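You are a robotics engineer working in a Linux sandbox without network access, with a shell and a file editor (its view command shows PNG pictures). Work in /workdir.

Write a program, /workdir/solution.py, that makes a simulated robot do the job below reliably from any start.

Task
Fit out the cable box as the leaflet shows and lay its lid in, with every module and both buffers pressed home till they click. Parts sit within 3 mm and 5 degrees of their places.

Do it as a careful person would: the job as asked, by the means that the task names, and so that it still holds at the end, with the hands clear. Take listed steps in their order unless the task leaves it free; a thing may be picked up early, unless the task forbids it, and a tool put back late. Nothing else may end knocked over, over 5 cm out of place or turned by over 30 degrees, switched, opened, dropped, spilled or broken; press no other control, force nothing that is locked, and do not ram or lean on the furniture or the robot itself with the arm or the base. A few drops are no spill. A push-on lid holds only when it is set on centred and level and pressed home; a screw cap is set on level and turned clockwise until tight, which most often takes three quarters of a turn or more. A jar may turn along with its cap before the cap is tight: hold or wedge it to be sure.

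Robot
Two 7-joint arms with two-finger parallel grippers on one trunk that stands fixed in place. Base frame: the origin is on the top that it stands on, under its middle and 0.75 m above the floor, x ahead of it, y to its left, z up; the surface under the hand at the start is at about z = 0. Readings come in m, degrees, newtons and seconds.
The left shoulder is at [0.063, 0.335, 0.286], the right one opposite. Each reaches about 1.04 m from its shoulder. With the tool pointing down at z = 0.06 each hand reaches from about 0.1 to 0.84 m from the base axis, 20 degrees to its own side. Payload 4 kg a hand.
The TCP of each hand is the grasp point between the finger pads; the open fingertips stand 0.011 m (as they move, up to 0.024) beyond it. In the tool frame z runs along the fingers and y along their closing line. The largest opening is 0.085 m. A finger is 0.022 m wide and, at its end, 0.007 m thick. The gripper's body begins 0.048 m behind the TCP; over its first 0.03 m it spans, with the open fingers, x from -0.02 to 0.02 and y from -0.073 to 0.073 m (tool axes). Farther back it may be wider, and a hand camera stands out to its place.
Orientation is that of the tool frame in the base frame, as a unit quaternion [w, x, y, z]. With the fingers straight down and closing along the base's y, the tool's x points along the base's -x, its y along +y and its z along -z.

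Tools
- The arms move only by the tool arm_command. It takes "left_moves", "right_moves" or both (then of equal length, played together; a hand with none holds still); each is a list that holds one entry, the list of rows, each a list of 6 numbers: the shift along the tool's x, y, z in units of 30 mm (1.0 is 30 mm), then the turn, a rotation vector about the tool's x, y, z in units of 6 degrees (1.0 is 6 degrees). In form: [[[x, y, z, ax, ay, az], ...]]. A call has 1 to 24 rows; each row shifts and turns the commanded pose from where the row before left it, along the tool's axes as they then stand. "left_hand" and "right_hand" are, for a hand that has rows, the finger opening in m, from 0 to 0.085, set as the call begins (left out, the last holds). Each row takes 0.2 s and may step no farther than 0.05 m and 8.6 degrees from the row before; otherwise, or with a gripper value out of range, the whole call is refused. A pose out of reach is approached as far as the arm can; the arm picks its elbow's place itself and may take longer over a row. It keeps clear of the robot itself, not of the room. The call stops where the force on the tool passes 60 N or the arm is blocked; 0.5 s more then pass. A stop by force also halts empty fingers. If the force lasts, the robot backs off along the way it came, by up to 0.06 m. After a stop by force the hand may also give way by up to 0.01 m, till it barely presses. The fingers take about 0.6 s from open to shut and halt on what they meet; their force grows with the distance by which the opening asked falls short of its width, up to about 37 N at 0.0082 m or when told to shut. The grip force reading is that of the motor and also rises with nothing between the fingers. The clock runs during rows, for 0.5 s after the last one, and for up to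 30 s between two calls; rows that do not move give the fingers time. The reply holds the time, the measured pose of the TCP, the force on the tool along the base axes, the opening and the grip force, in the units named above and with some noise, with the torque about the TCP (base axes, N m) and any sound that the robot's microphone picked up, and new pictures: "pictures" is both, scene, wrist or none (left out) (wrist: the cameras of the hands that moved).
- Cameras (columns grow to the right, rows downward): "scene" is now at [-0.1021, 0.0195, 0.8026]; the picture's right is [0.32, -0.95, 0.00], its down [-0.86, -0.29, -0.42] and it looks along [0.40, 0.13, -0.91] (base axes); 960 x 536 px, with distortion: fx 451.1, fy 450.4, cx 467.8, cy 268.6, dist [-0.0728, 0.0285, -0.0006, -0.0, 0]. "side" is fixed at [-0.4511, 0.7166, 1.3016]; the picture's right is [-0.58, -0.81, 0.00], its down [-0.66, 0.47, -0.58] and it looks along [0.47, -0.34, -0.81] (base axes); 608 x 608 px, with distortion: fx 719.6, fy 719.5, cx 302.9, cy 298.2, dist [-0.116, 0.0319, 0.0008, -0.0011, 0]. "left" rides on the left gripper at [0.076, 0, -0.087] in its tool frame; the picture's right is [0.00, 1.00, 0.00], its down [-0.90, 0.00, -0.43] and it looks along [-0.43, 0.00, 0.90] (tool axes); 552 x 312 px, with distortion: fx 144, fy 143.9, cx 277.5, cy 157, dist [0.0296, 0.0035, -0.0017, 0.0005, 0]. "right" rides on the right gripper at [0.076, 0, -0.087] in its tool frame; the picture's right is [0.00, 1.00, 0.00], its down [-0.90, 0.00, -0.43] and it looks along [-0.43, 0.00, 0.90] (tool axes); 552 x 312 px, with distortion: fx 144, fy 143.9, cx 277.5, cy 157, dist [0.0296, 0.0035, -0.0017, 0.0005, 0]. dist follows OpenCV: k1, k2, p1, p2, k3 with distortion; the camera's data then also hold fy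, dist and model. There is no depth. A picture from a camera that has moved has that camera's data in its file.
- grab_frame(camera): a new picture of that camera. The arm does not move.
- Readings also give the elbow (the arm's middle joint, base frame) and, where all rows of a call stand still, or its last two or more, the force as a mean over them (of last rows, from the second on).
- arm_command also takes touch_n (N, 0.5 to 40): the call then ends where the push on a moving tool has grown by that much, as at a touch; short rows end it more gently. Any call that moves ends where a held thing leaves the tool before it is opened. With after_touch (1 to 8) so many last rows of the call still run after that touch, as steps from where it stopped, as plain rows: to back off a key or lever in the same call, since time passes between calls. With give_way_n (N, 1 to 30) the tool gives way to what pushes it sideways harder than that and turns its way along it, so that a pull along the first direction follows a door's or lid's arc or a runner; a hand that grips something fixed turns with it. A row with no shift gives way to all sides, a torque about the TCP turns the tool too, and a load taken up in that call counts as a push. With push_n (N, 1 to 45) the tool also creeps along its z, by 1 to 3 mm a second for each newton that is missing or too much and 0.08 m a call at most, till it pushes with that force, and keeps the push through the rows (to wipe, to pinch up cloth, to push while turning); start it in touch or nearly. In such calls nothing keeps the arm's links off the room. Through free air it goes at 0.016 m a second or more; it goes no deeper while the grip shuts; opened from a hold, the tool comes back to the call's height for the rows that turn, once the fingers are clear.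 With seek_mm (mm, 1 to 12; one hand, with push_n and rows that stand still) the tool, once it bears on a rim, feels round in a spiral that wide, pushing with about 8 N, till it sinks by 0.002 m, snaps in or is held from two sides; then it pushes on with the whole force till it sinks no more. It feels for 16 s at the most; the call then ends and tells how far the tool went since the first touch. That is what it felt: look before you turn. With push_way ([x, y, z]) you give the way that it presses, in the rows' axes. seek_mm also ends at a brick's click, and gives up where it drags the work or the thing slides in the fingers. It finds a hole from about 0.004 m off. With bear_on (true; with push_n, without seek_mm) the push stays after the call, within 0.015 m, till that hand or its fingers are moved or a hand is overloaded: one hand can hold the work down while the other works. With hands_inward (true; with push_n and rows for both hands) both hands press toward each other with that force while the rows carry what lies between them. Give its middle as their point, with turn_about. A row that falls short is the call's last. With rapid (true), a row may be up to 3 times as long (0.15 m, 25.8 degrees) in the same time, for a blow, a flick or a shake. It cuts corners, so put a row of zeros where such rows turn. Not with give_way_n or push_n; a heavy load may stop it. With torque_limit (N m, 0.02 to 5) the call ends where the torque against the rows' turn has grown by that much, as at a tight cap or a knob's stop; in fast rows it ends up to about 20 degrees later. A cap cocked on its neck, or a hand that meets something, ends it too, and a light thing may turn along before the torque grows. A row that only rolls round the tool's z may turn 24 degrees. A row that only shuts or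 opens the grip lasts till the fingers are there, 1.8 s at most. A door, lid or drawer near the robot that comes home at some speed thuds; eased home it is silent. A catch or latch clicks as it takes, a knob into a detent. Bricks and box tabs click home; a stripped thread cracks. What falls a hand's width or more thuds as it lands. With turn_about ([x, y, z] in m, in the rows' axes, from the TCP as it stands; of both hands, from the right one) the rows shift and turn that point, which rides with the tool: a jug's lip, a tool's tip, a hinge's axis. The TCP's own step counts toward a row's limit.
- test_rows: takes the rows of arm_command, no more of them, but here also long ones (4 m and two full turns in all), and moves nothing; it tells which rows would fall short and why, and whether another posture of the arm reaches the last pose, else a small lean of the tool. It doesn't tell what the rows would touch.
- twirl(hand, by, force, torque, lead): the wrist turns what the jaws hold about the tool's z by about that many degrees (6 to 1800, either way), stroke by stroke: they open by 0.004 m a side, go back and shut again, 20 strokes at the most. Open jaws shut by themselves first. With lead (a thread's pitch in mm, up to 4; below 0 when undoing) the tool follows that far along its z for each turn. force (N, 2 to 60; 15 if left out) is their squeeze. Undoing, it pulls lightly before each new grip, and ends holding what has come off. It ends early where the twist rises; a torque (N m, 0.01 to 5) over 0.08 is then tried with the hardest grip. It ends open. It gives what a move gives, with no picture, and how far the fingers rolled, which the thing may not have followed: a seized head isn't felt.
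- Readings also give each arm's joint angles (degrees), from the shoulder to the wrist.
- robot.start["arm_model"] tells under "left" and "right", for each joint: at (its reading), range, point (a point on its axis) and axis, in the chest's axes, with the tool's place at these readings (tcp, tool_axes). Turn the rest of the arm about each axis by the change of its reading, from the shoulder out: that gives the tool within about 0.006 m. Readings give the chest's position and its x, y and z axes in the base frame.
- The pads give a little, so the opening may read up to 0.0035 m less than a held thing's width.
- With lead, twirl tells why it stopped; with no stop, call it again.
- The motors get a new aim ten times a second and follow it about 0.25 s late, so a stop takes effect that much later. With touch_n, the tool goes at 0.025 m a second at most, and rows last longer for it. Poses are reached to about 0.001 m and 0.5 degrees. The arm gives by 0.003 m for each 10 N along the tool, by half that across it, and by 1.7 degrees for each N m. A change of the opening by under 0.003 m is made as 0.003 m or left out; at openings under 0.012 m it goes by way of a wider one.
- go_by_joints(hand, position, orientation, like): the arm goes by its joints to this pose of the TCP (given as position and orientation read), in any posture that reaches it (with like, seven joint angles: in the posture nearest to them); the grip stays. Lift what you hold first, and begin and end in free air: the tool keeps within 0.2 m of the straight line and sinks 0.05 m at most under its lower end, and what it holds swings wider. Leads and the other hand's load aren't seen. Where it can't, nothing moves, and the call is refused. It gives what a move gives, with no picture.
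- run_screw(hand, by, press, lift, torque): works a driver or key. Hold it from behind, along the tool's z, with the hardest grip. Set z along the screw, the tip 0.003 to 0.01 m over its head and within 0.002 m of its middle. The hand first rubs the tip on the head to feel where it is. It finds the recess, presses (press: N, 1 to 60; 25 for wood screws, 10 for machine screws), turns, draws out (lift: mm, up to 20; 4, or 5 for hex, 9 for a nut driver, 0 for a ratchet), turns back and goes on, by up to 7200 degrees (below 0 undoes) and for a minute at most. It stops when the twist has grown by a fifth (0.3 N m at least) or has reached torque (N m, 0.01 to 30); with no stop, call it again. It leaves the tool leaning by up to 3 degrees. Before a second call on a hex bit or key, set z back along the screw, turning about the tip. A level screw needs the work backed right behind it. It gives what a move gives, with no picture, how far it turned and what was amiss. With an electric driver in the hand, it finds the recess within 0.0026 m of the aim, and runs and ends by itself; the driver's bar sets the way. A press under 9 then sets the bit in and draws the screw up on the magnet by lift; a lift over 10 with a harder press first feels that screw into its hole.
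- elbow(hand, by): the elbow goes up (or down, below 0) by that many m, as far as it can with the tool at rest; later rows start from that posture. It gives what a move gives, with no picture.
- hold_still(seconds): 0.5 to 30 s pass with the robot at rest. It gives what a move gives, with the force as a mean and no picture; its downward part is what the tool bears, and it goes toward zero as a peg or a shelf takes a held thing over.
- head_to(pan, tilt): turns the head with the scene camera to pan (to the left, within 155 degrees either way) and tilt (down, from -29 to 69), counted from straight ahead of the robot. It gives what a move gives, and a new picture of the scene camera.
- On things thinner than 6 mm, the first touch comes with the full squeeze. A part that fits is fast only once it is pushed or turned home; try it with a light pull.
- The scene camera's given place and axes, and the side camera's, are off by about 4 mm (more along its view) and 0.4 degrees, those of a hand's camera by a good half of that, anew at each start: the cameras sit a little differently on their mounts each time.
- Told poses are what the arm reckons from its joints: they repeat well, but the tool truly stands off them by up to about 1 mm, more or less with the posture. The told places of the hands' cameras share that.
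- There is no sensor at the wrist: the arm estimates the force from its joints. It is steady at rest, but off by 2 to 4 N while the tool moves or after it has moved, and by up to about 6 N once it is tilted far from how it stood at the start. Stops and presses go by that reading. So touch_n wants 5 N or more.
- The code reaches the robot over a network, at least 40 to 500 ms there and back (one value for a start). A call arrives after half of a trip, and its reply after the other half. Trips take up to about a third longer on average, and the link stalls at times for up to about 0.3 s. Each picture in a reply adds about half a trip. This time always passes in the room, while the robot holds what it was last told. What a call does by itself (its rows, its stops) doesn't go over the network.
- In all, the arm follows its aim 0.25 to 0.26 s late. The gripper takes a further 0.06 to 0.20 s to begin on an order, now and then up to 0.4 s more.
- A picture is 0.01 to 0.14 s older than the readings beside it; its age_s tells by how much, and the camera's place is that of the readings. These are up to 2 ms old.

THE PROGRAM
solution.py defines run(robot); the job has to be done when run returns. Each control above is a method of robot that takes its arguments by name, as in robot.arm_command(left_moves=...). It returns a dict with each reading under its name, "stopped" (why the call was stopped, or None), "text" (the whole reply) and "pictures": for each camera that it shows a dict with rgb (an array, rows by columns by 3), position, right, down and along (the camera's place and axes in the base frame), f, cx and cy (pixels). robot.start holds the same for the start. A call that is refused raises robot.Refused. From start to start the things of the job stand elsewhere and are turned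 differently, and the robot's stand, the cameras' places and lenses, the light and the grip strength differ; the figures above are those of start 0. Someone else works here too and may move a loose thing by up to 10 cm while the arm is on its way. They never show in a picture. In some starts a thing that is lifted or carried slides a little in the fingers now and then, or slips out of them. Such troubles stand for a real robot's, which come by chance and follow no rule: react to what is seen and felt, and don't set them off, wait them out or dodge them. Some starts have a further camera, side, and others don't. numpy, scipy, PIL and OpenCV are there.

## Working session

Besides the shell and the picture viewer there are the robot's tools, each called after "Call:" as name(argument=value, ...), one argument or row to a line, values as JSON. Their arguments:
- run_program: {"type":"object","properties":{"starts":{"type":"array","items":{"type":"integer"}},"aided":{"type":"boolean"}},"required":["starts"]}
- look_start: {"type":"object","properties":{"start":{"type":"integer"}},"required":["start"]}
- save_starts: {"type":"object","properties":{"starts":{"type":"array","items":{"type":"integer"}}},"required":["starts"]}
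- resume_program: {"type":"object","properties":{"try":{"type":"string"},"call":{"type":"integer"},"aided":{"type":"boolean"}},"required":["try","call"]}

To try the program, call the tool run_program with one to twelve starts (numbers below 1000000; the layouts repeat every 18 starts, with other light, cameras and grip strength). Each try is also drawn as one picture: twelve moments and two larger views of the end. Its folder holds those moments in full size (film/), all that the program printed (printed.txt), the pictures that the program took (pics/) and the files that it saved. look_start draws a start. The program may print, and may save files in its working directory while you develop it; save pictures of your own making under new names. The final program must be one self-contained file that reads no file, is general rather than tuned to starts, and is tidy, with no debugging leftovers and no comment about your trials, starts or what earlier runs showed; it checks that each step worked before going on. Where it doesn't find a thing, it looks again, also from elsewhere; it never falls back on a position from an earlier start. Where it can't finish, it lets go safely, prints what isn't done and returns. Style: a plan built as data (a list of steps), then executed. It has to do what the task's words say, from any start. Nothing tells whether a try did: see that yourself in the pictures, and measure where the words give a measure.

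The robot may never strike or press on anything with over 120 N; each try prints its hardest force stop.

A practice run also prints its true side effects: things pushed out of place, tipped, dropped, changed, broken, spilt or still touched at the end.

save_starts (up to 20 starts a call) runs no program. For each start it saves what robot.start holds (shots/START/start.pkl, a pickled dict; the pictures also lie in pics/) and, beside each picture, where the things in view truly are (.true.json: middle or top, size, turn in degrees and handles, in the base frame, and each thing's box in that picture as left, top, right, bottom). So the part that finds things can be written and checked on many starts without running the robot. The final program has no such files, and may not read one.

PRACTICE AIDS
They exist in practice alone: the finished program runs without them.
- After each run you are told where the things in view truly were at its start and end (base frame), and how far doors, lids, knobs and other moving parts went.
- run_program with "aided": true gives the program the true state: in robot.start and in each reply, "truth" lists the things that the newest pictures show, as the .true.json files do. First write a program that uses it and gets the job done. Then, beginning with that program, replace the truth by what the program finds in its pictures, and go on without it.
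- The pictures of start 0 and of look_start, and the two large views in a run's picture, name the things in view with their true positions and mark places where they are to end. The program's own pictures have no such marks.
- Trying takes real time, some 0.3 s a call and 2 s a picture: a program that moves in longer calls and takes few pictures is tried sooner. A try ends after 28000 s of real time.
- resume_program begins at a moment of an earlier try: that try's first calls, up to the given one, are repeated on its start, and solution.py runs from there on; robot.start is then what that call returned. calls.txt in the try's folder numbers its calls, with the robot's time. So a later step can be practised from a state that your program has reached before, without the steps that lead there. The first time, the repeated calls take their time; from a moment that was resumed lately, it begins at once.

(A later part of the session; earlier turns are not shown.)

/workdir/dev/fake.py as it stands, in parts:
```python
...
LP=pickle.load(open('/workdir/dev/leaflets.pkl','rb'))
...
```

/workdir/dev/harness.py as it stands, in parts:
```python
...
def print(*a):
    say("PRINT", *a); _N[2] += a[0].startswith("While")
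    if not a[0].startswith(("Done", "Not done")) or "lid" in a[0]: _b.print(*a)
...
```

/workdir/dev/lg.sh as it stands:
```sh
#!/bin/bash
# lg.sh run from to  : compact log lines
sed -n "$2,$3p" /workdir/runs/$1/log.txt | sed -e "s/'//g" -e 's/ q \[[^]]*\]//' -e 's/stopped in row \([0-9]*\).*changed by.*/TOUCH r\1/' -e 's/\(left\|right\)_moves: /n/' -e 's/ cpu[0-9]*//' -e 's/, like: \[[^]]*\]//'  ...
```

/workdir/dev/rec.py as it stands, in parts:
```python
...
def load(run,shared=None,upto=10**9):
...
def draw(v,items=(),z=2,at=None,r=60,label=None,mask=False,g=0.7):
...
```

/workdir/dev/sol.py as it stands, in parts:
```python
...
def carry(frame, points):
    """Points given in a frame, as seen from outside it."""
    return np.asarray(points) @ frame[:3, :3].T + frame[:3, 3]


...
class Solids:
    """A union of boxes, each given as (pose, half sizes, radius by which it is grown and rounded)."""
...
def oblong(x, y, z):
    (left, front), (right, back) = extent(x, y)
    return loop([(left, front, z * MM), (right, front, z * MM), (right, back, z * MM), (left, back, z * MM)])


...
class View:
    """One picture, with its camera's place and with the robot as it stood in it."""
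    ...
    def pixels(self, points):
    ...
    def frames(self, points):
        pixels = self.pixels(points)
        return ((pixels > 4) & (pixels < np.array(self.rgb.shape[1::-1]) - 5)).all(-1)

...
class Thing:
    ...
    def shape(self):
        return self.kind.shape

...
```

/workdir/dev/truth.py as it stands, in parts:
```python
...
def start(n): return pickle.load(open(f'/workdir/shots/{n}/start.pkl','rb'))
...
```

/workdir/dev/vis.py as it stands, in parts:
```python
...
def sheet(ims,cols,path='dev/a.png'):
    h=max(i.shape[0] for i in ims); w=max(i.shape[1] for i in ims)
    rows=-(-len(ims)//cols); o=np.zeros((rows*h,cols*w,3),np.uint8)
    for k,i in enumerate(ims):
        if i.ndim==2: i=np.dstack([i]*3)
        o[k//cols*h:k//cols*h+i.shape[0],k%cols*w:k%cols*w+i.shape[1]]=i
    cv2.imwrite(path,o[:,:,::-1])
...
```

View /workdir/runs/023_start47/film.png

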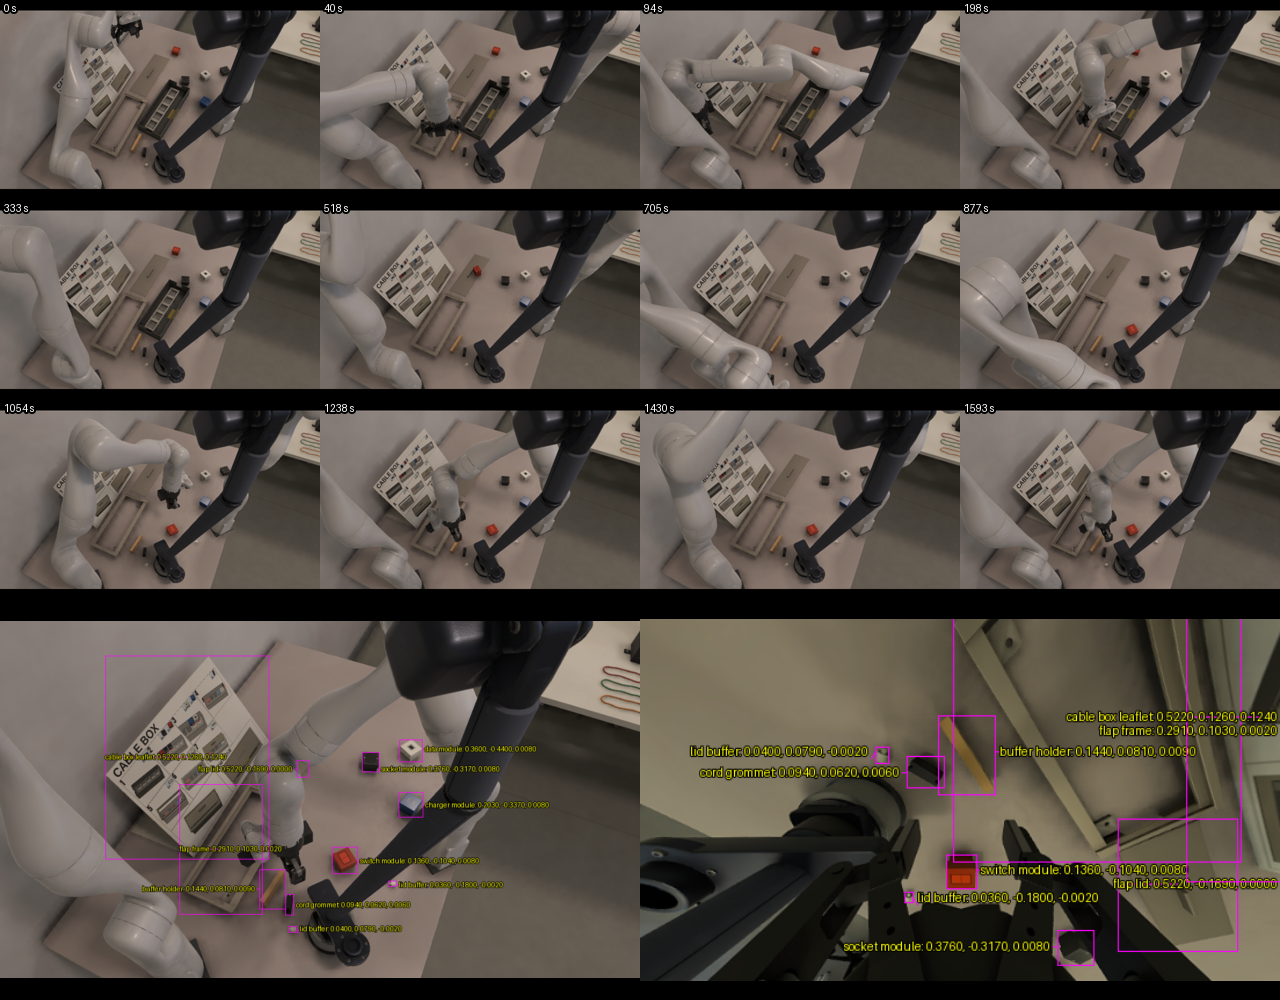

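```bash
cd /workdir; dev/lg.sh 023_start47 135 232 200; ls runs/023_start47/film | head -20
```

```text
c75 t305 go_ {hand: left} (159.0 512.2 226.3 -37.3 0.3) F [0.1, -1.0, 0.3] w85.1
c76 t310 go_ {hand: left} (-2.0 415.7 54.7 -89.8 44.9) F [-1.0, -2.1, 0.9] w85.1
c77 t311 arm {n1, pictures: wrist} (-2.0 416.0 54.7 -89.8 44.9) F [-1.0, -2.1, 0.9] w85.1 v28
c78 t314 go_ {hand: left} (-10.9 411.6 54.3 -30.2 44.8) F [0.6, -2.6, 0.1] w85.1
c79 t315 arm {n1, pictures: wrist} (-10.8 411.5 54.3 -30.2 44.8) F [0.6, -2.7, 0.1] w85.1 v29
est [-7.0, 399.0, -4.0] truth [([56.0, -187.0, -2.0], -126.0, 91), ([40.0, 79.0, -2.0], -118.0, 91)]
note buffer (-3.1 390.8 -4.0 -244.5 90.0) sup 0.23 shown 0 score 0.23 REJECTED
c80 t319 go_ {hand: left} (-310.8 605.4 121.7 -30.9 5.2) F [0.9, -0.7, 0.6] w85.1
c81 t322 go_ {hand: left} (-453.5 680.3 392.5 -34.1 36.5) F [1.8, -3.1, -3.1] w85.5  stopped (left hand): the arm was blocked; the commanded pose is now the measured one
c82 t323 go_ {hand: left} (-460.3 679.2 500.2 -35.9 44.6) F [4.4, -4.8, -15.5] w85.1  stopped (left hand): the arm was blocked; the commanded pose is now the measured one
c83 t326 go_ {hand: left} (-406.5 618.1 957.2 -31.9 81.9) F [-0.2, 0.1, 1.2] w85.1
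c84 t328 go_ {hand: left} (-52.0 395.6 1276.8 -25.0 27.8) F [0.6, -0.5, 2.0] w85.1
c85 t333 go_ {hand: right} (223.3 189.1 808.7 -102.6 76.2) F [-0.2, -0.4, 2.4] w85.1
c86 t338 go_ {hand: right} (186.4 17.6 349.1 -161.5 0.0) F [-0.6, -0.4, 1.8] w85.1
c87 t341 go_ {hand: right} (107.7 91.3 88.3 -179.8 20.0) F [-1.4, -2.1, 3.1] w85.1
c88 t342 arm {n1, pictures: wrist} (107.6 91.2 88.8 -179.8 20.0) F [-1.4, -2.1, 3.1] w85.1 v30
c89 t353 go_ {hand: right} (176.4 15.3 155.7 30.0 0.3) F [-2.0, -2.8, 1.3] w85.1
c90 t355 go_ {hand: right} (177.0 14.6 54.9 30.0 0.2) F [-0.4, 0.4, 3.7] w85.1
c91 t356 arm {n1, pictures: wrist} (177.2 14.7 55.4 29.9 0.2) F [-0.4, 0.2, 3.7] w85.1 v31
est [113.0, 75.0, -4.0] truth [([56.0, -187.0, -2.0], -126.0, 91), ([40.0, 79.0, -2.0], -118.0, 91)]
note buffer (105.2 79.8 -4.0 -34.0 90.0) sup 0.34 shown 0 score 0.34 REJECTED
c92 t360 arm {n1, right_hand: 0.0} (178.0 12.8 55.1 30.4 0.3) F [1.2, -2.5, 3.2] w3.7
c93 t363 go_ {hand: right} (-8.0 -133.6 227.0 63.3 2.3) F [1.0, -0.6, -11.6] w11.1
c94 t365 go_ {hand: right} (-88.2 -183.0 227.1 89.4 0.8) F [-0.2, -2.2, -11.1] w11.5
c95 t369 go_ {hand: right} (-264.1 109.2 104.3 45.2 15.5) F [0.2, -1.2, -6.7] w4.1
c97 t372 arm {n14, touch_n: 6} (-263.2 108.7 68.5 45.3 14.9) F [-1.2, 0.6, -5.2] w3.3  TOUCH r10
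c98 t374 arm {n7, touch_n: 6} (-263.1 108.8 66.5 45.3 15.0) F [-0.5, 0.9, -5.1] w3.3  TOUCH r3
c99 t376 arm {n6, touch_n: 6} (-263.6 109.5 63.3 45.3 15.1) F [-1.4, 0.3, -5.5] w3.0  TOUCH r3
c100 t377 arm {n5, touch_n: 6} (-263.0 109.3 59.6 45.2 15.1) F [-1.4, -0.3, -5.9] w3.0  TOUCH r3
c101 t379 arm {n5, touch_n: 6} (-263.3 109.6 57.9 45.1 15.2) F [-1.5, -0.8, -4.9] w3.0  TOUCH r3
c102 t380 arm {n4, touch_n: 6} (-263.5 109.6 57.9 45.1 15.4) F [-1.1, -1.3, -5.1] w3.0  TOUCH r2
c103 t382 arm {n24, touch_n: 6} (-263.8 109.1 57.5 45.2 15.3) F [-2.5, 0.5, -5.4] w3.3  TOUCH r4
c104 t383 arm {n24, touch_n: 6} (-263.8 109.6 57.5 45.1 15.4) F [-1.1, -0.2, -5.2] w3.0  TOUCH r4
c105 t385 arm {n4} (-261.3 109.2 104.9 44.5 15.2) F [-1.5, -0.1, -6.7] w4.4
c106 t387 arm {n1, right_hand: 0.0} (-261.4 109.2 104.9 44.4 14.4) F [-3.4, -0.6, -6.4] w4.4
c107 t390 go_ {hand: right} (-199.8 36.7 103.7 15.7 15.5) F [0.9, 0.6, -6.6] w5.6
c109 t393 arm {n14, touch_n: 6} (-200.5 38.1 61.1 15.3 15.1) F [-0.7, 1.8, -4.2] w3.7  TOUCH r11
c110 t395 arm {n5, touch_n: 6} (-199.7 39.1 60.3 15.5 14.8) F [-1.1, 0.6, -3.3] w3.7  TOUCH r3
c111 t396 arm {n5, touch_n: 6} (-199.7 39.2 60.5 15.8 15.2) F [-1.0, -0.2, -2.9] w3.7  TOUCH r2
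c112 t398 arm {n24, touch_n: 6} (-199.4 39.2 60.4 15.8 14.9) F [-1.0, -0.4, -4.6] w3.7  TOUCH r4
c113 t400 arm {n24, touch_n: 6} (-200.5 38.8 60.5 16.1 14.9) F [-1.2, -0.6, -4.2] w3.7  TOUCH r4
c114 t402 arm {n24, touch_n: 6} (-199.8 39.2 60.4 15.9 15.0) F [-1.6, -0.7, -4.0] w3.7  TOUCH r3
c115 t403 arm {n24, touch_n: 6} (-200.3 39.0 60.2 15.9 15.0) F [-1.0, -0.5, -3.5] w3.7  TOUCH r3
c116 t405 arm {n4} (-199.1 35.6 105.1 14.5 14.9) F [1.4, 0.6, -6.5] w4.1
c117 t408 arm {n1, left_hand: 0.0} (-51.5 395.3 1276.5 -25.0 27.9) F [0.9, -1.0, 1.9] w0.0
c118 t410 go_ {hand: right} (-589.8 38.0 561.1 3.3 61.6) F [-1.1, -3.4, -13.1] w4.1
c119 t412 go_ {hand: right} (-593.9 28.7 608.0 -1.1 67.0) F [-2.7, -3.1, -0.4] w0.0 [heard: thud] stopped (right hand): the held thing left the tool; the commanded pose is now the measured one
c120 t413 arm {n1, right_hand: 0.0} (-590.7 29.9 607.2 -0.9 66.5) F [-1.2, -2.1, 2.5] w0.0 [heard: thud]
c121 t418 go_ {hand: right} (-135.8 -36.9 104.3 -0.1 15.1) F [0.7, -0.5, 1.1] w0.0
c123 t422 arm {n14, touch_n: 6} (-135.2 -36.8 37.6 -0.1 15.1) F [-0.6, -0.7, 3.8] w0.0
c124 t426 arm {n23, touch_n: 6} (-135.6 -36.7 17.2 -0.1 15.1) F [-1.1, -0.8, 4.3] w0.0  TOUCH r17
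c125 t428 arm {n10, touch_n: 6} (-135.6 -36.6 17.2 -0.1 15.1) F [-1.1, -0.9, 4.7] w0.0  TOUCH r4
c126 t430 arm {n5} (-135.2 -36.6 45.2 -0.1 15.1) F [-0.3, -1.2, 1.6] w0.0
c127 t432 arm {n5} (-135.2 -36.9 104.3 0.4 14.9) F [-0.8, 0.0, 0.7] w0.0
cal h -8.7 {right: [1.14, 2.32, -5.9, 0.0, -0.1, -0.29], left: [1.64, -0.76, 0.4, 0.13, 0.08, 0.23]}
STEP click the switch into bay 1 call 127
c128 t440 go_ {hand: right} (-144.9 -294.0 226.7 23.0 0.1) F [-0.1, 0.2, 2.2] w0.0
c129 t444 go_ {hand: right} (59.5 -122.4 226.0 -57.0 0.3) F [-0.9, -0.5, 2.2] w0.0
c130 t447 go_ {hand: right} (342.1 -78.4 185.9 -118.3 0.1) F [-1.7, -1.6, 2.2] w0.0
c131 t451 go_ {hand: right} (576.7 -387.7 68.6 -180.2 0.3) F [0.8, -0.4, 1.7] w0.0
c132 t452 arm {n1, pictures: wrist} (576.7 -387.6 68.5 -180.1 0.3) F [1.0, -0.2, 1.5] w0.0 v32
c133 t457 go_ {hand: right} (611.9 -394.0 75.1 -59.9 20.0) F [1.3, -1.6, 1.2] w0.0
c134 t458 arm {n1, pictures: wrist} (611.8 -394.0 75.0 -60.1 20.1) F [1.0, -1.6, 1.2] w0.0 v33
note switch (607.9 -387.1 -8.7 -47.5 0.0) sup 0.90 shown 135 score 0.67 ok
move switch right SEAT take 0.2 (607.9 -387.1 32.8 -137.5 0.0) op65 give 0.5 (206.5 -29.9 40.8 -146.3 0.0) op57 0.3s
c135 t461 arm {n1, right_hand: 0.065} (611.9 -394.0 75.0 -60.1 20.1) F [1.1, -1.6, 1.2] w65.5
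c136 t464 go_ {hand: right} (608.2 -387.2 99.3 -137.4 0.3) F [0.7, -0.6, 0.8] w65.5
c138 t466 arm {n1, pictures: wrist} (607.9 -387.0 98.9 -137.4 0.3) F [0.7, -0.7, 0.5] w65.5 v34
note switch (607.7 -386.8 -8.7 -47.6 0.0) sup 0.93 shown 52 score 0.00 ok
c139 t467 arm {n1} (607.5 -386.4 98.6 -137.4 0.5) F [0.7, -1.2, 1.4] w65.5
c140 t471 arm {n12, touch_n: 6} (607.9 -386.8 38.5 -137.9 0.3) F [-0.3, -1.3, 3.0] w65.5
c141 t472 arm {n2, touch_n: 6} (607.2 -386.7 32.8 -137.9 0.4) F [-0.7, -1.6, 2.3] w65.5
c142 t474 arm {n1, right_hand: 0.0} (607.4 -386.7 33.5 -137.9 0.3) F [-0.6, -1.2, 2.1] w44.8
c143 t475 arm {n1} (607.7 -387.2 38.1 -137.9 0.4) F [-1.0, -1.4, 0.5] w44.8
c144 t477 arm {n6} (607.8 -386.6 99.1 -137.4 0.3) F [-0.3, -1.4, 1.1] w44.8
c145 t480 go_ {hand: right} (486.7 -140.4 115.0 -140.8 0.3) F [-0.2, 0.4, 0.8] w0.0  stopped (right hand): the held thing left the tool; the commanded pose is now the measured one
PRINT While trying to click the switch into bay 1: the switch slipped out of the fingers.
c146 t482 go_ {hand: right} (462.9 -153.8 115.1 -150.0 0.3) F [0.0, -0.3, 1.2] w0.0
c147 t483 arm {n1, pictures: wrist} (463.0 -153.7 115.0 -149.9 0.1) F [0.3, -0.3, 1.1] w0.0 v35
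c148 t486 go_ {hand: right} (450.3 -236.2 86.3 -180.3 0.2) F [0.4, 0.0, 0.8] w0.0
c149 t487 arm {n1, pictures: wrist} (450.5 -235.9 86.4 -180.2 0.1) F [0.6, 0.2, 1.0] w0.0 v36
c150 t490 go_ {hand: right} (385.8 -122.4 86.2 -120.1 0.1) F [0.1, -1.7, 1.3] w0.0
c151 t491 arm {n1, pictures: wrist} (385.9 -122.8 86.3 -120.1 0.2) F [-0.4, -1.6, 1.5] w0.0 v37
c152 t495 go_ {hand: right} (431.1 -255.5 161.6 -180.0 0.3) F [-0.4, 0.4, 0.5] w0.0

00_0s.png
01_40s.png
02_94s.png
03_198s.png
04_333s.png
05_518s.png
06_705s.png
07_877s.png
08_1054s.png
09_1238s.png
10_1430s.png
11_1593s.png
```

```bash
cd /workdir; grep -n "c7[89] \|c8[0-4] " runs/023_start47/log.txt | cut -c1-230; grep -l "arm was blocked" runs/0[12]*/log.txt; grep -h "arm was blocked" runs/0[12]*/log.txt | cut -c1-200; ls shots/11/pics shots/11; ls runs/023_start47/pics | head -5; sed -n 80,84p runs/023_start47/calls.txt | cut -c1-400
```

```text
139:   c78 t314 cpu78 go_ {'hand': 'left', 'like': [-144.0, 44.0, 0.0, 130.0, -6.0, 50.0, -1.0]} (-10.9 411.6 54.3 | yaw -30.2 tilt 44.8) q [-145, 44, -1, 130, -5, 50, -1] F [0.6, -2.6, 0.1] w85.1   
140:   c79 t315 cpu78 arm {'left_moves': 1, 'pictures': 'wrist'} (-10.8 411.5 54.3 | yaw -30.2 tilt 44.8) q [-144, 44, -1, 130, -5, 50, -1] F [0.6, -2.7, 0.1] w85.1   
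144:   c80 t319 cpu79 go_ {'hand': 'left', 'like': [-146.0, 30.0, -1.0, 104.0, -4.0, 41.0, -1.0]} (-310.8 605.4 121.7 | yaw -30.9 tilt 5.2) q [-144, 30, 2, 104, -6, 42, 1] F [0.9, -0.7, 0.6] w85.1   
145:   c81 t322 cpu79 go_ {'hand': 'left', 'like': [-147.0, 16.0, -0.0, 78.0, -2.0, 32.0, -1.0]} (-453.5 680.3 392.5 | yaw -34.1 tilt 36.5) q [-148, 18, -1, 81, -4, 45, 2] F [1.8, -3.1, -3.1] w85.5  stopped (left hand): the arm wa
146:   c82 t323 cpu79 go_ {'hand': 'left', 'like': [-149.0, 3.0, -0.0, 53.0, -2.0, 30.0, 2.0]} (-460.3 679.2 500.2 | yaw -35.9 tilt 44.6) q [-146, 13, 2, 72, -6, 50, 6] F [4.4, -4.8, -15.5] w85.1  stopped (left hand): the arm was 
147:   c83 t326 cpu79 go_ {'hand': 'left', 'like': [-148.0, 1.0, 1.0, 49.0, -3.0, 33.0, 6.0]} (-406.5 618.1 957.2 | yaw -31.9 tilt 81.9) q [-138, 0, 12, 48, -4, 33, 6] F [-0.2, 0.1, 1.2] w85.1   
148:   c84 t328 cpu79 go_ {'hand': 'left', 'like': [-150.0, -12.0, 0.0, 25.0, 0.0, 15.0, 6.0]} (-52.0 395.6 1276.8 | yaw -25.0 tilt 27.8) q [-149, -12, 0, 26, 3, 14, 4] F [0.6, -0.5, 2.0] w85.1   
runs/015_start139/log.txt
runs/023_start47/log.txt
   c2 t7 cpu1 go_ {'hand': 'left', 'like': [21.0, -12.0, 0.0, 25.0, 0.0, 15.0, 90.0]} (205.9 255.2 1265.9 | yaw -110.4 tilt 31.5) q [16, -11, -6, 26, 3, 16, 88] F [2.5, -3.3, 3.8] w85.3  stopped (left
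   c81 t322 cpu79 go_ {'hand': 'left', 'like': [-147.0, 16.0, -0.0, 78.0, -2.0, 32.0, -1.0]} (-453.5 680.3 392.5 | yaw -34.1 tilt 36.5) q [-148, 18, -1, 81, -4, 45, 2] F [1.8, -3.1, -3.1] w85.5  stopp
   c82 t323 cpu79 go_ {'hand': 'left', 'like': [-149.0, 3.0, -0.0, 53.0, -2.0, 30.0, 2.0]} (-460.3 679.2 500.2 | yaw -35.9 tilt 44.6) q [-146, 13, 2, 72, -6, 50, 6] F [4.4, -4.8, -15.5] w85.1  stopped
shots/11:
pics
start.pkl

shots/11/pics:
000_left.json
000_left.png
000_left.true.json
000_right.json
000_right.png
000_right.true.json
000_scene.json
000_scene.png
000_scene.true.json
000_side.json
000_side.png
000_side.true.json
000_left.json
000_left.png
000_right.json
000_right.png
000_scene.json
80 319.2 s go_by_joints
81 321.5 s go_by_joints
82 323.3 s go_by_joints
83 325.6 s go_by_joints
84 328.5 s go_by_joints
```

```bash
cd /workdir/dev; cat > t_room.py <<'E'
from rec import *
import sys
V=load('023_start47',upto=32)
pts=np.array([[-.46,.68,.45],[-.46,.68,0],[-.46,.68,-.75]])
ims=[]
for v in V:
    if v.frames(pts).any():
        im=draw(v,[],1)
        for p,f in zip(v.pixels(pts),v.frames(pts)):
            if f: cv2.circle(im,tuple(map(int,p)),6,(255,0,255),2)
        ims.append(im); print(v.number,v.camera,v.frames(pts))
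vis.sheet(ims[:6],3,'a.png')
E
python t_room.py
```

```text
3 side [False  True  True]
5 side [False  True  True]
6 left [False False  True]
7 left [False False  True]
8 left [False False  True]
9 left [False  True  True]
10 left [False  True  True]
11 right [False False  True]
12 right [False False  True]
13 right [False False  True]
14 right [False False  True]
16 right [False False  True]
17 right [False False  True]
18 right [False False  True]
19 right [False  True  True]
20 right [False False  True]
22 left [False False  True]
23 left [False False  True]
24 left [False  True  True]
26 left [False False  True]
30 right [False  True  True]
31 right [False False  True]
```

View /workdir/dev/a.png

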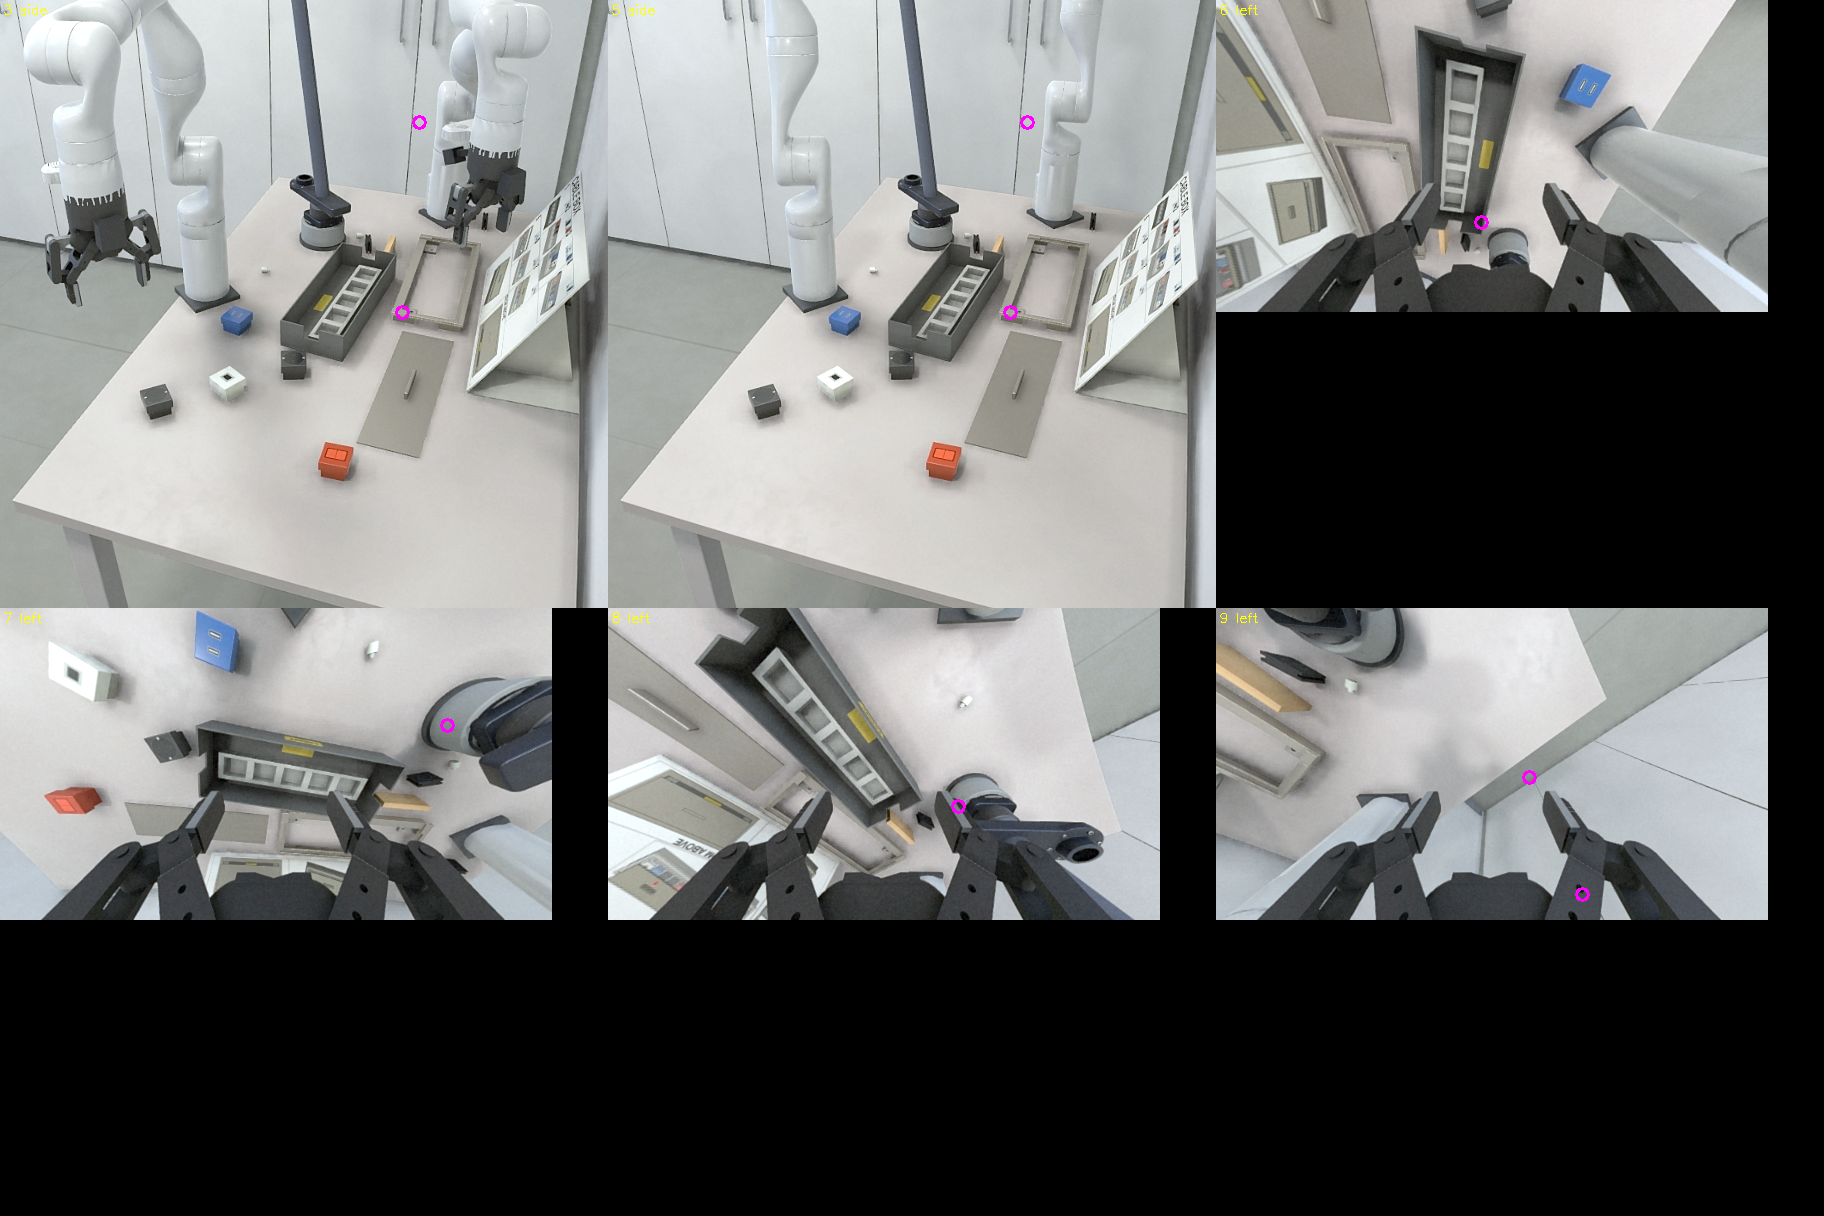

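```bash
cd /workdir/dev; cat > t_room.py <<'E'
from fake import *
ims=[]
for n in range(18):
    s=start(n); L=LP[n]
    for c in ('scene','side'):
        if c not in s['pictures']: continue
        v=View(c,s['pictures'][c],defaultdict(pose),Solids())
        im=vis.enh(v.rgb,.7)
        for m,z,col in ((.3,-.75,(255,0,255)),(.3,0,(0,255,0))):
            pts=carry(L,np.array(oblong((-600-m*1e3,600+m*1e3),(-700-m*1e3,100),z*1e3))[::5,0])
            for p in v.pixels(pts[v.frames(pts)]): cv2.circle(im,tuple(map(int,p)),2,col,-1)
        h=215; im=cv2.resize(im,(int(im.shape[1]*h/im.shape[0]),h),interpolation=cv2.INTER_AREA); cv2.putText(im,str(n),(3,14),0,.5,(255,255,0),2); ims.append(im)
rows=[];cur=[]
for im in ims:
    if sum(i.shape[1] for i in cur)+im.shape[1]>1850: rows.append(cur);cur=[]
    cur.append(im)
rows.append(cur)
out=np.vstack([np.pad(np.hstack(r),((0,0),(0,1850-sum(i.shape[1] for i in r)),(0,0))) for r in rows]); cv2.imwrite('a.png',out[...,::-1])
E
python t_room.py
```

```text
(no output)
```

View /workdir/dev/a.png

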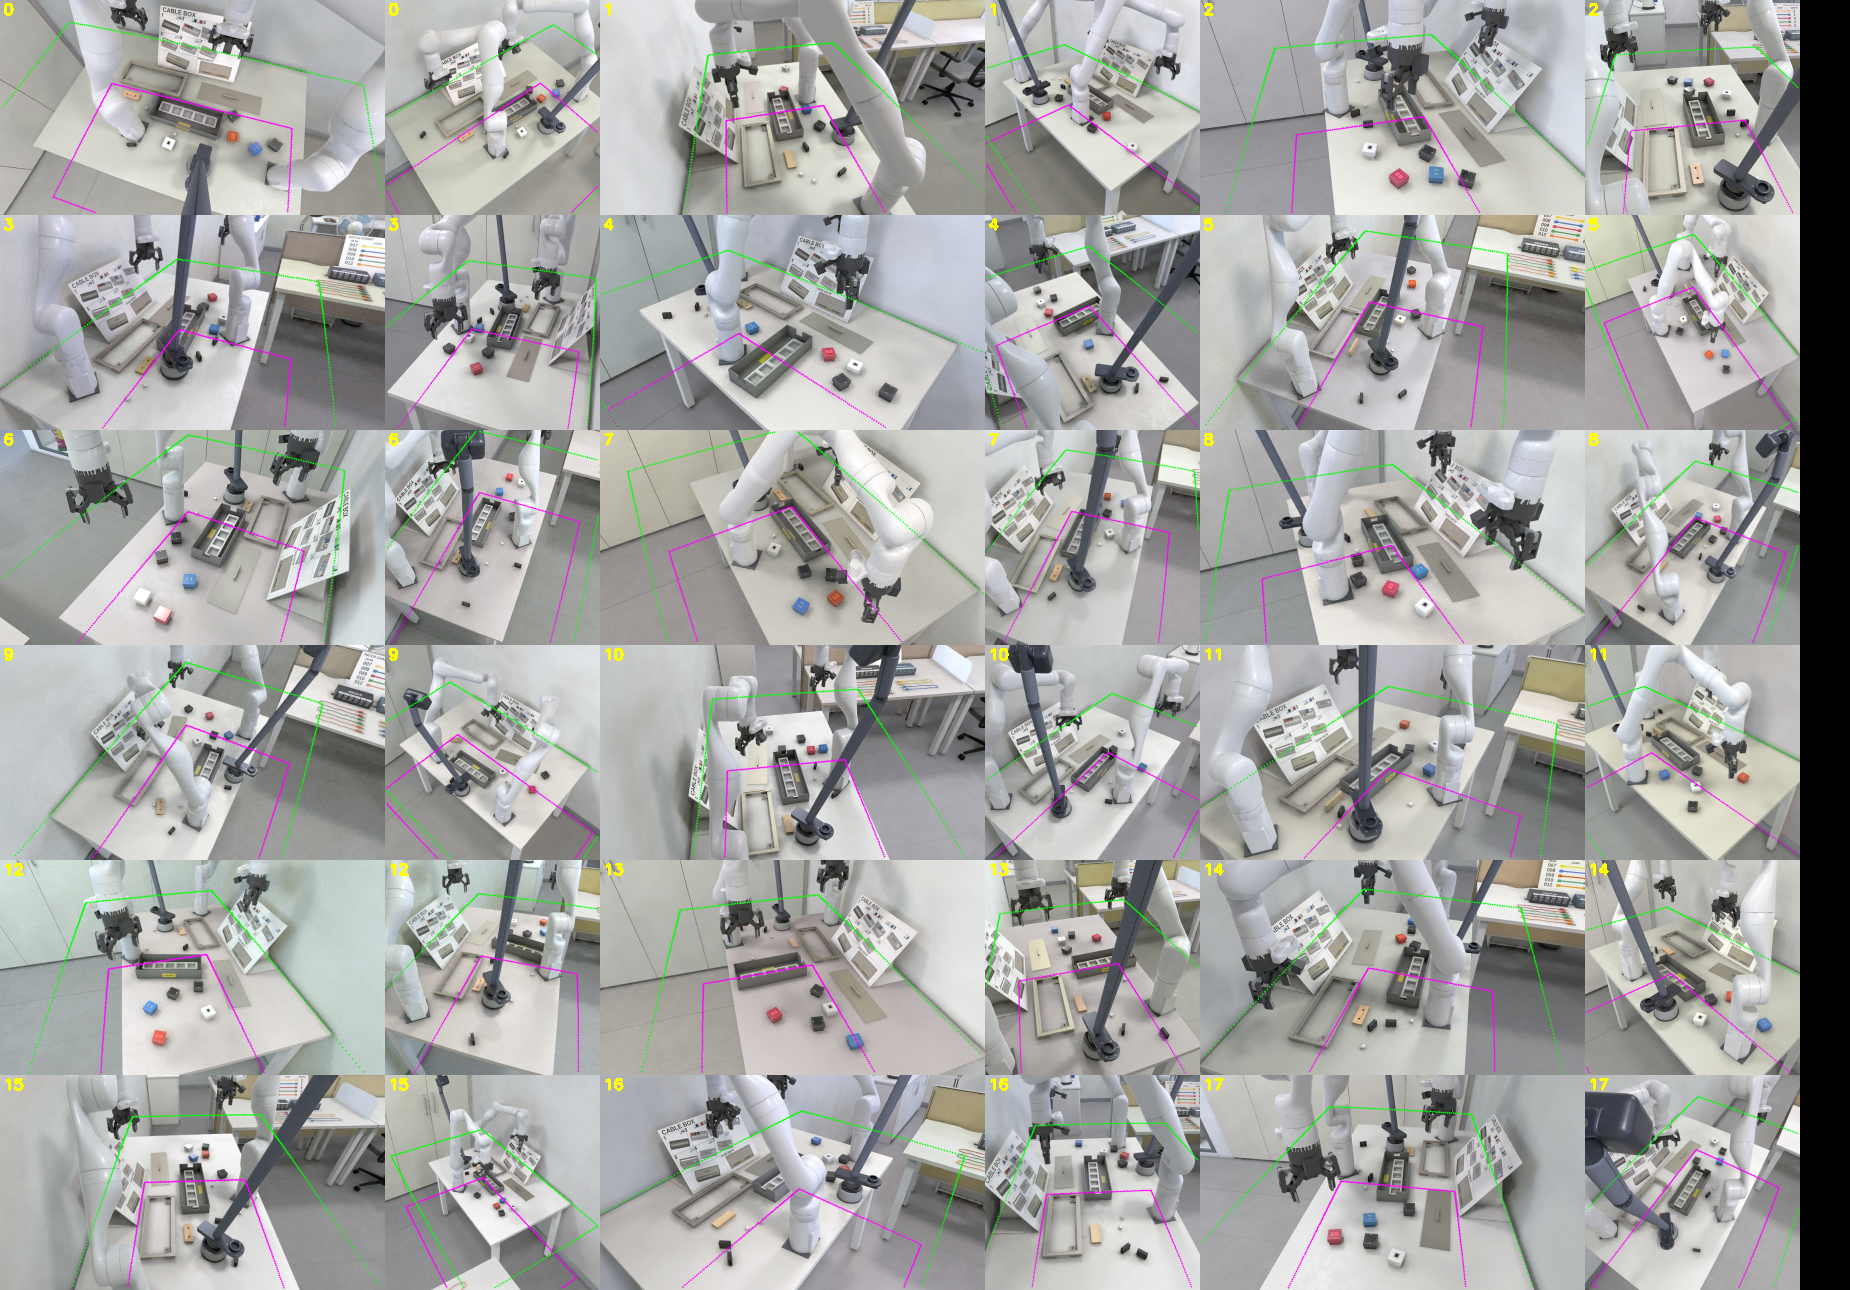

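```bash
cd /workdir; grep -n "WALL" src/*; grep -n "STEP\|PRINT\| move\|DROP\| est\|note grommet\|misfit\|entered" runs/023_start41/log.txt | awk -F: '$1>300' | sed -e 's/| yaw //g' -e 's/ tilt / /g' -e 's/\.0//g' | cut -c1-170 | sed -n '1,200p' | awk '/STEP slide/{f=1} f' | head -70
```

```text
src/50_leaflet.py:6:WALL = block(3000, (100, 1000), 3000).moved(turn(z=1.5)).paired("x")
src/52_bench.py:60:        return Solids() if self.leaflet is None else (LEAFLET_SOLIDS + WALL).moved(self.leaflet)
486:STEP slide a grommet into the left notch call 301
495: note grommet (-113.3 155.4 -6.6 59.5 0) sup 0.75 shown 114 score 0.62 ok
496: move grommet left SEAT take 0.7 (-117.1 157.7 31.9 -30.5 15) op32 give 0.5 (186.3 -33.7 59.9 39 15) op24 0.6s
502: note grommet (-113.1 155.2 -6.6 59.3 0) sup 0.87 shown 37 score 00 ok
515: DROP grommet (189.8 -30.9 117.2 -50.9 0.1)
517:PRINT While trying to slide a grommet into the left notch: dropped on purpose.
556: est [204, -36, 0] truth [([188, -27, 62], 129, 21), ([-182, 0, 8], 10, 0)]
557: note grommet (206 -34.8 -14.5 -231 8.6) sup 0.55 shown 83 score 0.45 REJECTED
566: est [209, -33, 22] truth [([188, -28, 62], 129, 18), ([-182, 0, 8], 10, 0)]
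567: note grommet (214.5 -26.6 10.1 -234.4 35.9) sup 0.45 shown 120 score 0.37 REJECTED
577: est [113, 330, 8] truth [([188, -28, 62], 129, 18), ([-182, 0, 8], 10, 0)]
578: note grommet (113.5 329.7 23.4 -183.4 0) sup 0.27 shown 91 score 0.22 REJECTED
585: est [302, 173, -1] truth [([188, -28, 62], 129, 18), ([-182, 0, 8], 10, 0)]
586: note grommet (290.4 163.2 -0.8 41.6 90) sup 0.28 shown 24 score 0.30 REJECTED
631:   c go_by_joints {'hand': 'left', 'like': [69, 44, 0, 48, -0, 88, 66]} REFUSED the robot refused go_by_joints: it found no way there; nothing moved
659: est [281, -53, 37] truth [([190, -32, 36], 129, 0), ([-182, 0, 8], 10, 0)]
660: note grommet (275 -57.1 24.2 -141.1 28.8) sup 0.41 shown 116 score 0.36 REJECTED
673: est [434, -856, 12] truth [([190, -32, 36], 129, 0), ([-182, 0, 8], 10, 0)]
674: note grommet (418.9 -852.4 12.3 -102.5 90) sup 0.32 shown 136 score 0.22 REJECTED
693: est [-182, -0, 8] truth [([190, -32, 36], 129, 0), ([-182, 0, 8], 10, 0)]
694: note grommet (-181.7 -0.4 -6.6 10.4 0) sup 0.82 shown 73 score 0.54 ok
702: note grommet (-181.6 -0.2 -6.6 10.4 0) sup 0.96 shown 99 score 0.49 ok
703: move grommet left SEAT take 0.6 (-182.4 4.2 31.9 -79.6 15) op32 give 0.6 (193.2 -28.4 59.9 -141.1 15) op24 0.7s
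714: note grommet (-181.5 -0.3 -6.6 10.3 0) sup 0.87 shown 36 score 00 ok
724:PRINT While trying to slide a grommet into the left notch: the grommet slipped out of the fingers.
742:   c go_by_joints {'hand': 'left', 'like': [78, 2, -1, 67, 0, 35, 5]} REFUSED the robot refused go_by_joints: it found no way there; nothing moved
744:   c go_by_joints {'hand': 'left', 'like': [78, 2, -1, 67, 0, 35, 5]} REFUSED the robot refused go_by_joints: it found no way there; nothing moved
745:   c go_by_joints {'hand': 'left', 'like': [79, 5, -1, 78, 1, 40, 5]} REFUSED the robot refused go_by_joints: it found no way there; nothing moved
747:   c go_by_joints {'hand': 'left', 'like': [79, 5, -1, 78, 1, 40, 5]} REFUSED the robot refused go_by_joints: it found no way there; nothing moved
749:   c go_by_joints {'hand': 'left', 'like': [78, 2, -1, 67, 0, 35, 5]} REFUSED the robot refused go_by_joints: it found no way there; nothing moved
766: est [94, 268, -1] truth [([190, -32, 36], 129, 0), ([94, 268, -1], 66, 90)]
767: note grommet (84.7 280.1 -0.8 -51.3 90) sup 0.87 shown 95 score 0.52 ok
775: note grommet (84.9 279.4 -0.8 -50.9 90) sup 0.78 shown 106 score 0.56 ok
776: move grommet right via (-166.7 106.2 -6.6 45 0) take 1.4 (101.8 258.6 19.6 -230.9 30) op58 give 3.1 (-181.1 91.8 20.2 -135 60) op58 15.9s
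783: note grommet (84.7 279.8 -0.8 -50.9 90) sup 0.77 shown 33 score 00 ok
792:PRINT While trying to slide a grommet into the left notch: the grommet slipped out of the fingers.
823: est [109, 253, -1] truth [([190, -32, 36], 129, 0), ([108, 254, -1], 51, 90)]
824: note grommet (118.9 241.9 -0.8 -228.4 90) sup 0.87 shown 110 score 0.65 ok
832: note grommet (98.7 264.4 -0.8 -228.3 90) sup 0.76 shown 126 score 0.63 ok
833: move grommet right via (-166.7 106.2 -6.6 45 0) take 1.3 (116.5 244.5 19.6 -228.3 30) op58 give 3.1 (-181.1 91.8 20.2 -135 60) op58 15.6s
839: note grommet (98.3 264.9 -0.8 -228.2 90) sup 0.81 shown 40 score 00 ok
868: note grommet (-166.6 105.7 -6.6 43 0) sup 0.93 shown 64 score 0.69 ok
869: move grommet left SEAT take 0.7 (-169.6 108.9 31.9 -227 15) op32 give 0.7 (194.2 -29 59.9 39 15) op24 0.6s
880: note grommet (-166.6 106.1 -6.6 43 0) sup 0.93 shown 25 score 00 ok
893: note grommet (190.7 -31.4 118.9 -50.8 0.2) sup 0.52 shown 33 score 00 ok
899: note grommet (189.7 -32 56 -51.2 0.3) sup 0.52 shown 35 score 00 ok
914: entered False [ 1.2 -0.1 41.9]
917: note grommet (190.5 -32.1 63.2 -51.2 0.1) sup 0.45 shown 35 score 00 ok
923: note grommet (190.3 -32 56.9 -50.7 0.2) sup 0.52 shown 35 score 00 ok
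937: entered False [-0.1  0.3 39.9]
940: note grommet (189.2 -31.7 61.2 -50.9 0.4) sup 0.51 shown 35 score 00 ok
946: note grommet (189.8 -31.5 57.3 -51 0.1) sup 0.47 shown 35 score 00 ok
961: entered False [-1.1 -0.7 41.6]
963:PRINT While trying to slide a grommet into the left notch: the grommet does not go in.
980: note grommet (-166.1 106.2 -6.6 44.3 0) sup 0.81 shown 109 score 0.63 ok
981: move grommet left SEAT take 0.7 (-169.2 109.3 31.9 -225.7 15) op32 give 0.7 (186.7 -34.2 59.9 -141 15) op24 0.7s
987: note grommet (-165.9 106.3 -6.6 44.4 0) sup 0.92 shown 25 score 00 ok
999: note grommet (189.8 -31.2 119.6 -51.1 0.1) sup 0.84 shown 34 score 00 ok
1005: note grommet (191.6 -29.3 54.3 -51.3 0.1) sup 0.60 shown 35 score 00 ok
1020: entered False [-0.1 -0.4 40.1]
1023: note grommet (191.2 -29.9 61.2 -51.4 0.1) sup 0.46 shown 34 score 00 ok
1029: note grommet (191.1 -30.7 57.8 -51.3 0.1) sup 0.47 shown 34 score 00 ok
1043: entered False [-0.6 -0.  40.6]
1046: note grommet (191.3 -29.1 61.6 -51.5 0.3) sup 0.51 shown 35 score 00 ok
1052: note grommet (190.7 -30.5 57.2 -51.5 0.3) sup 0.52 shown 35 score 00 ok
1068: entered False [-1.5  0.4 40.1]
1070:PRINT While trying to slide a grommet into the left notch: the grommet does not go in.
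1086: note grommet (-168 107.3 -6.6 44.5 0) sup 0.81 shown 115 score 0.62 ok
1087: move grommet left SEAT take 0.5 (-171.1 110.5 31.9 -45.5 15) op32 give 2 (187.4 -32.6 59.9 38.6 15) op24 0.7s
1093: note grommet (-167.7 107 -6.6 44.8 0) sup 0.92 shown 37 score 00 ok
```

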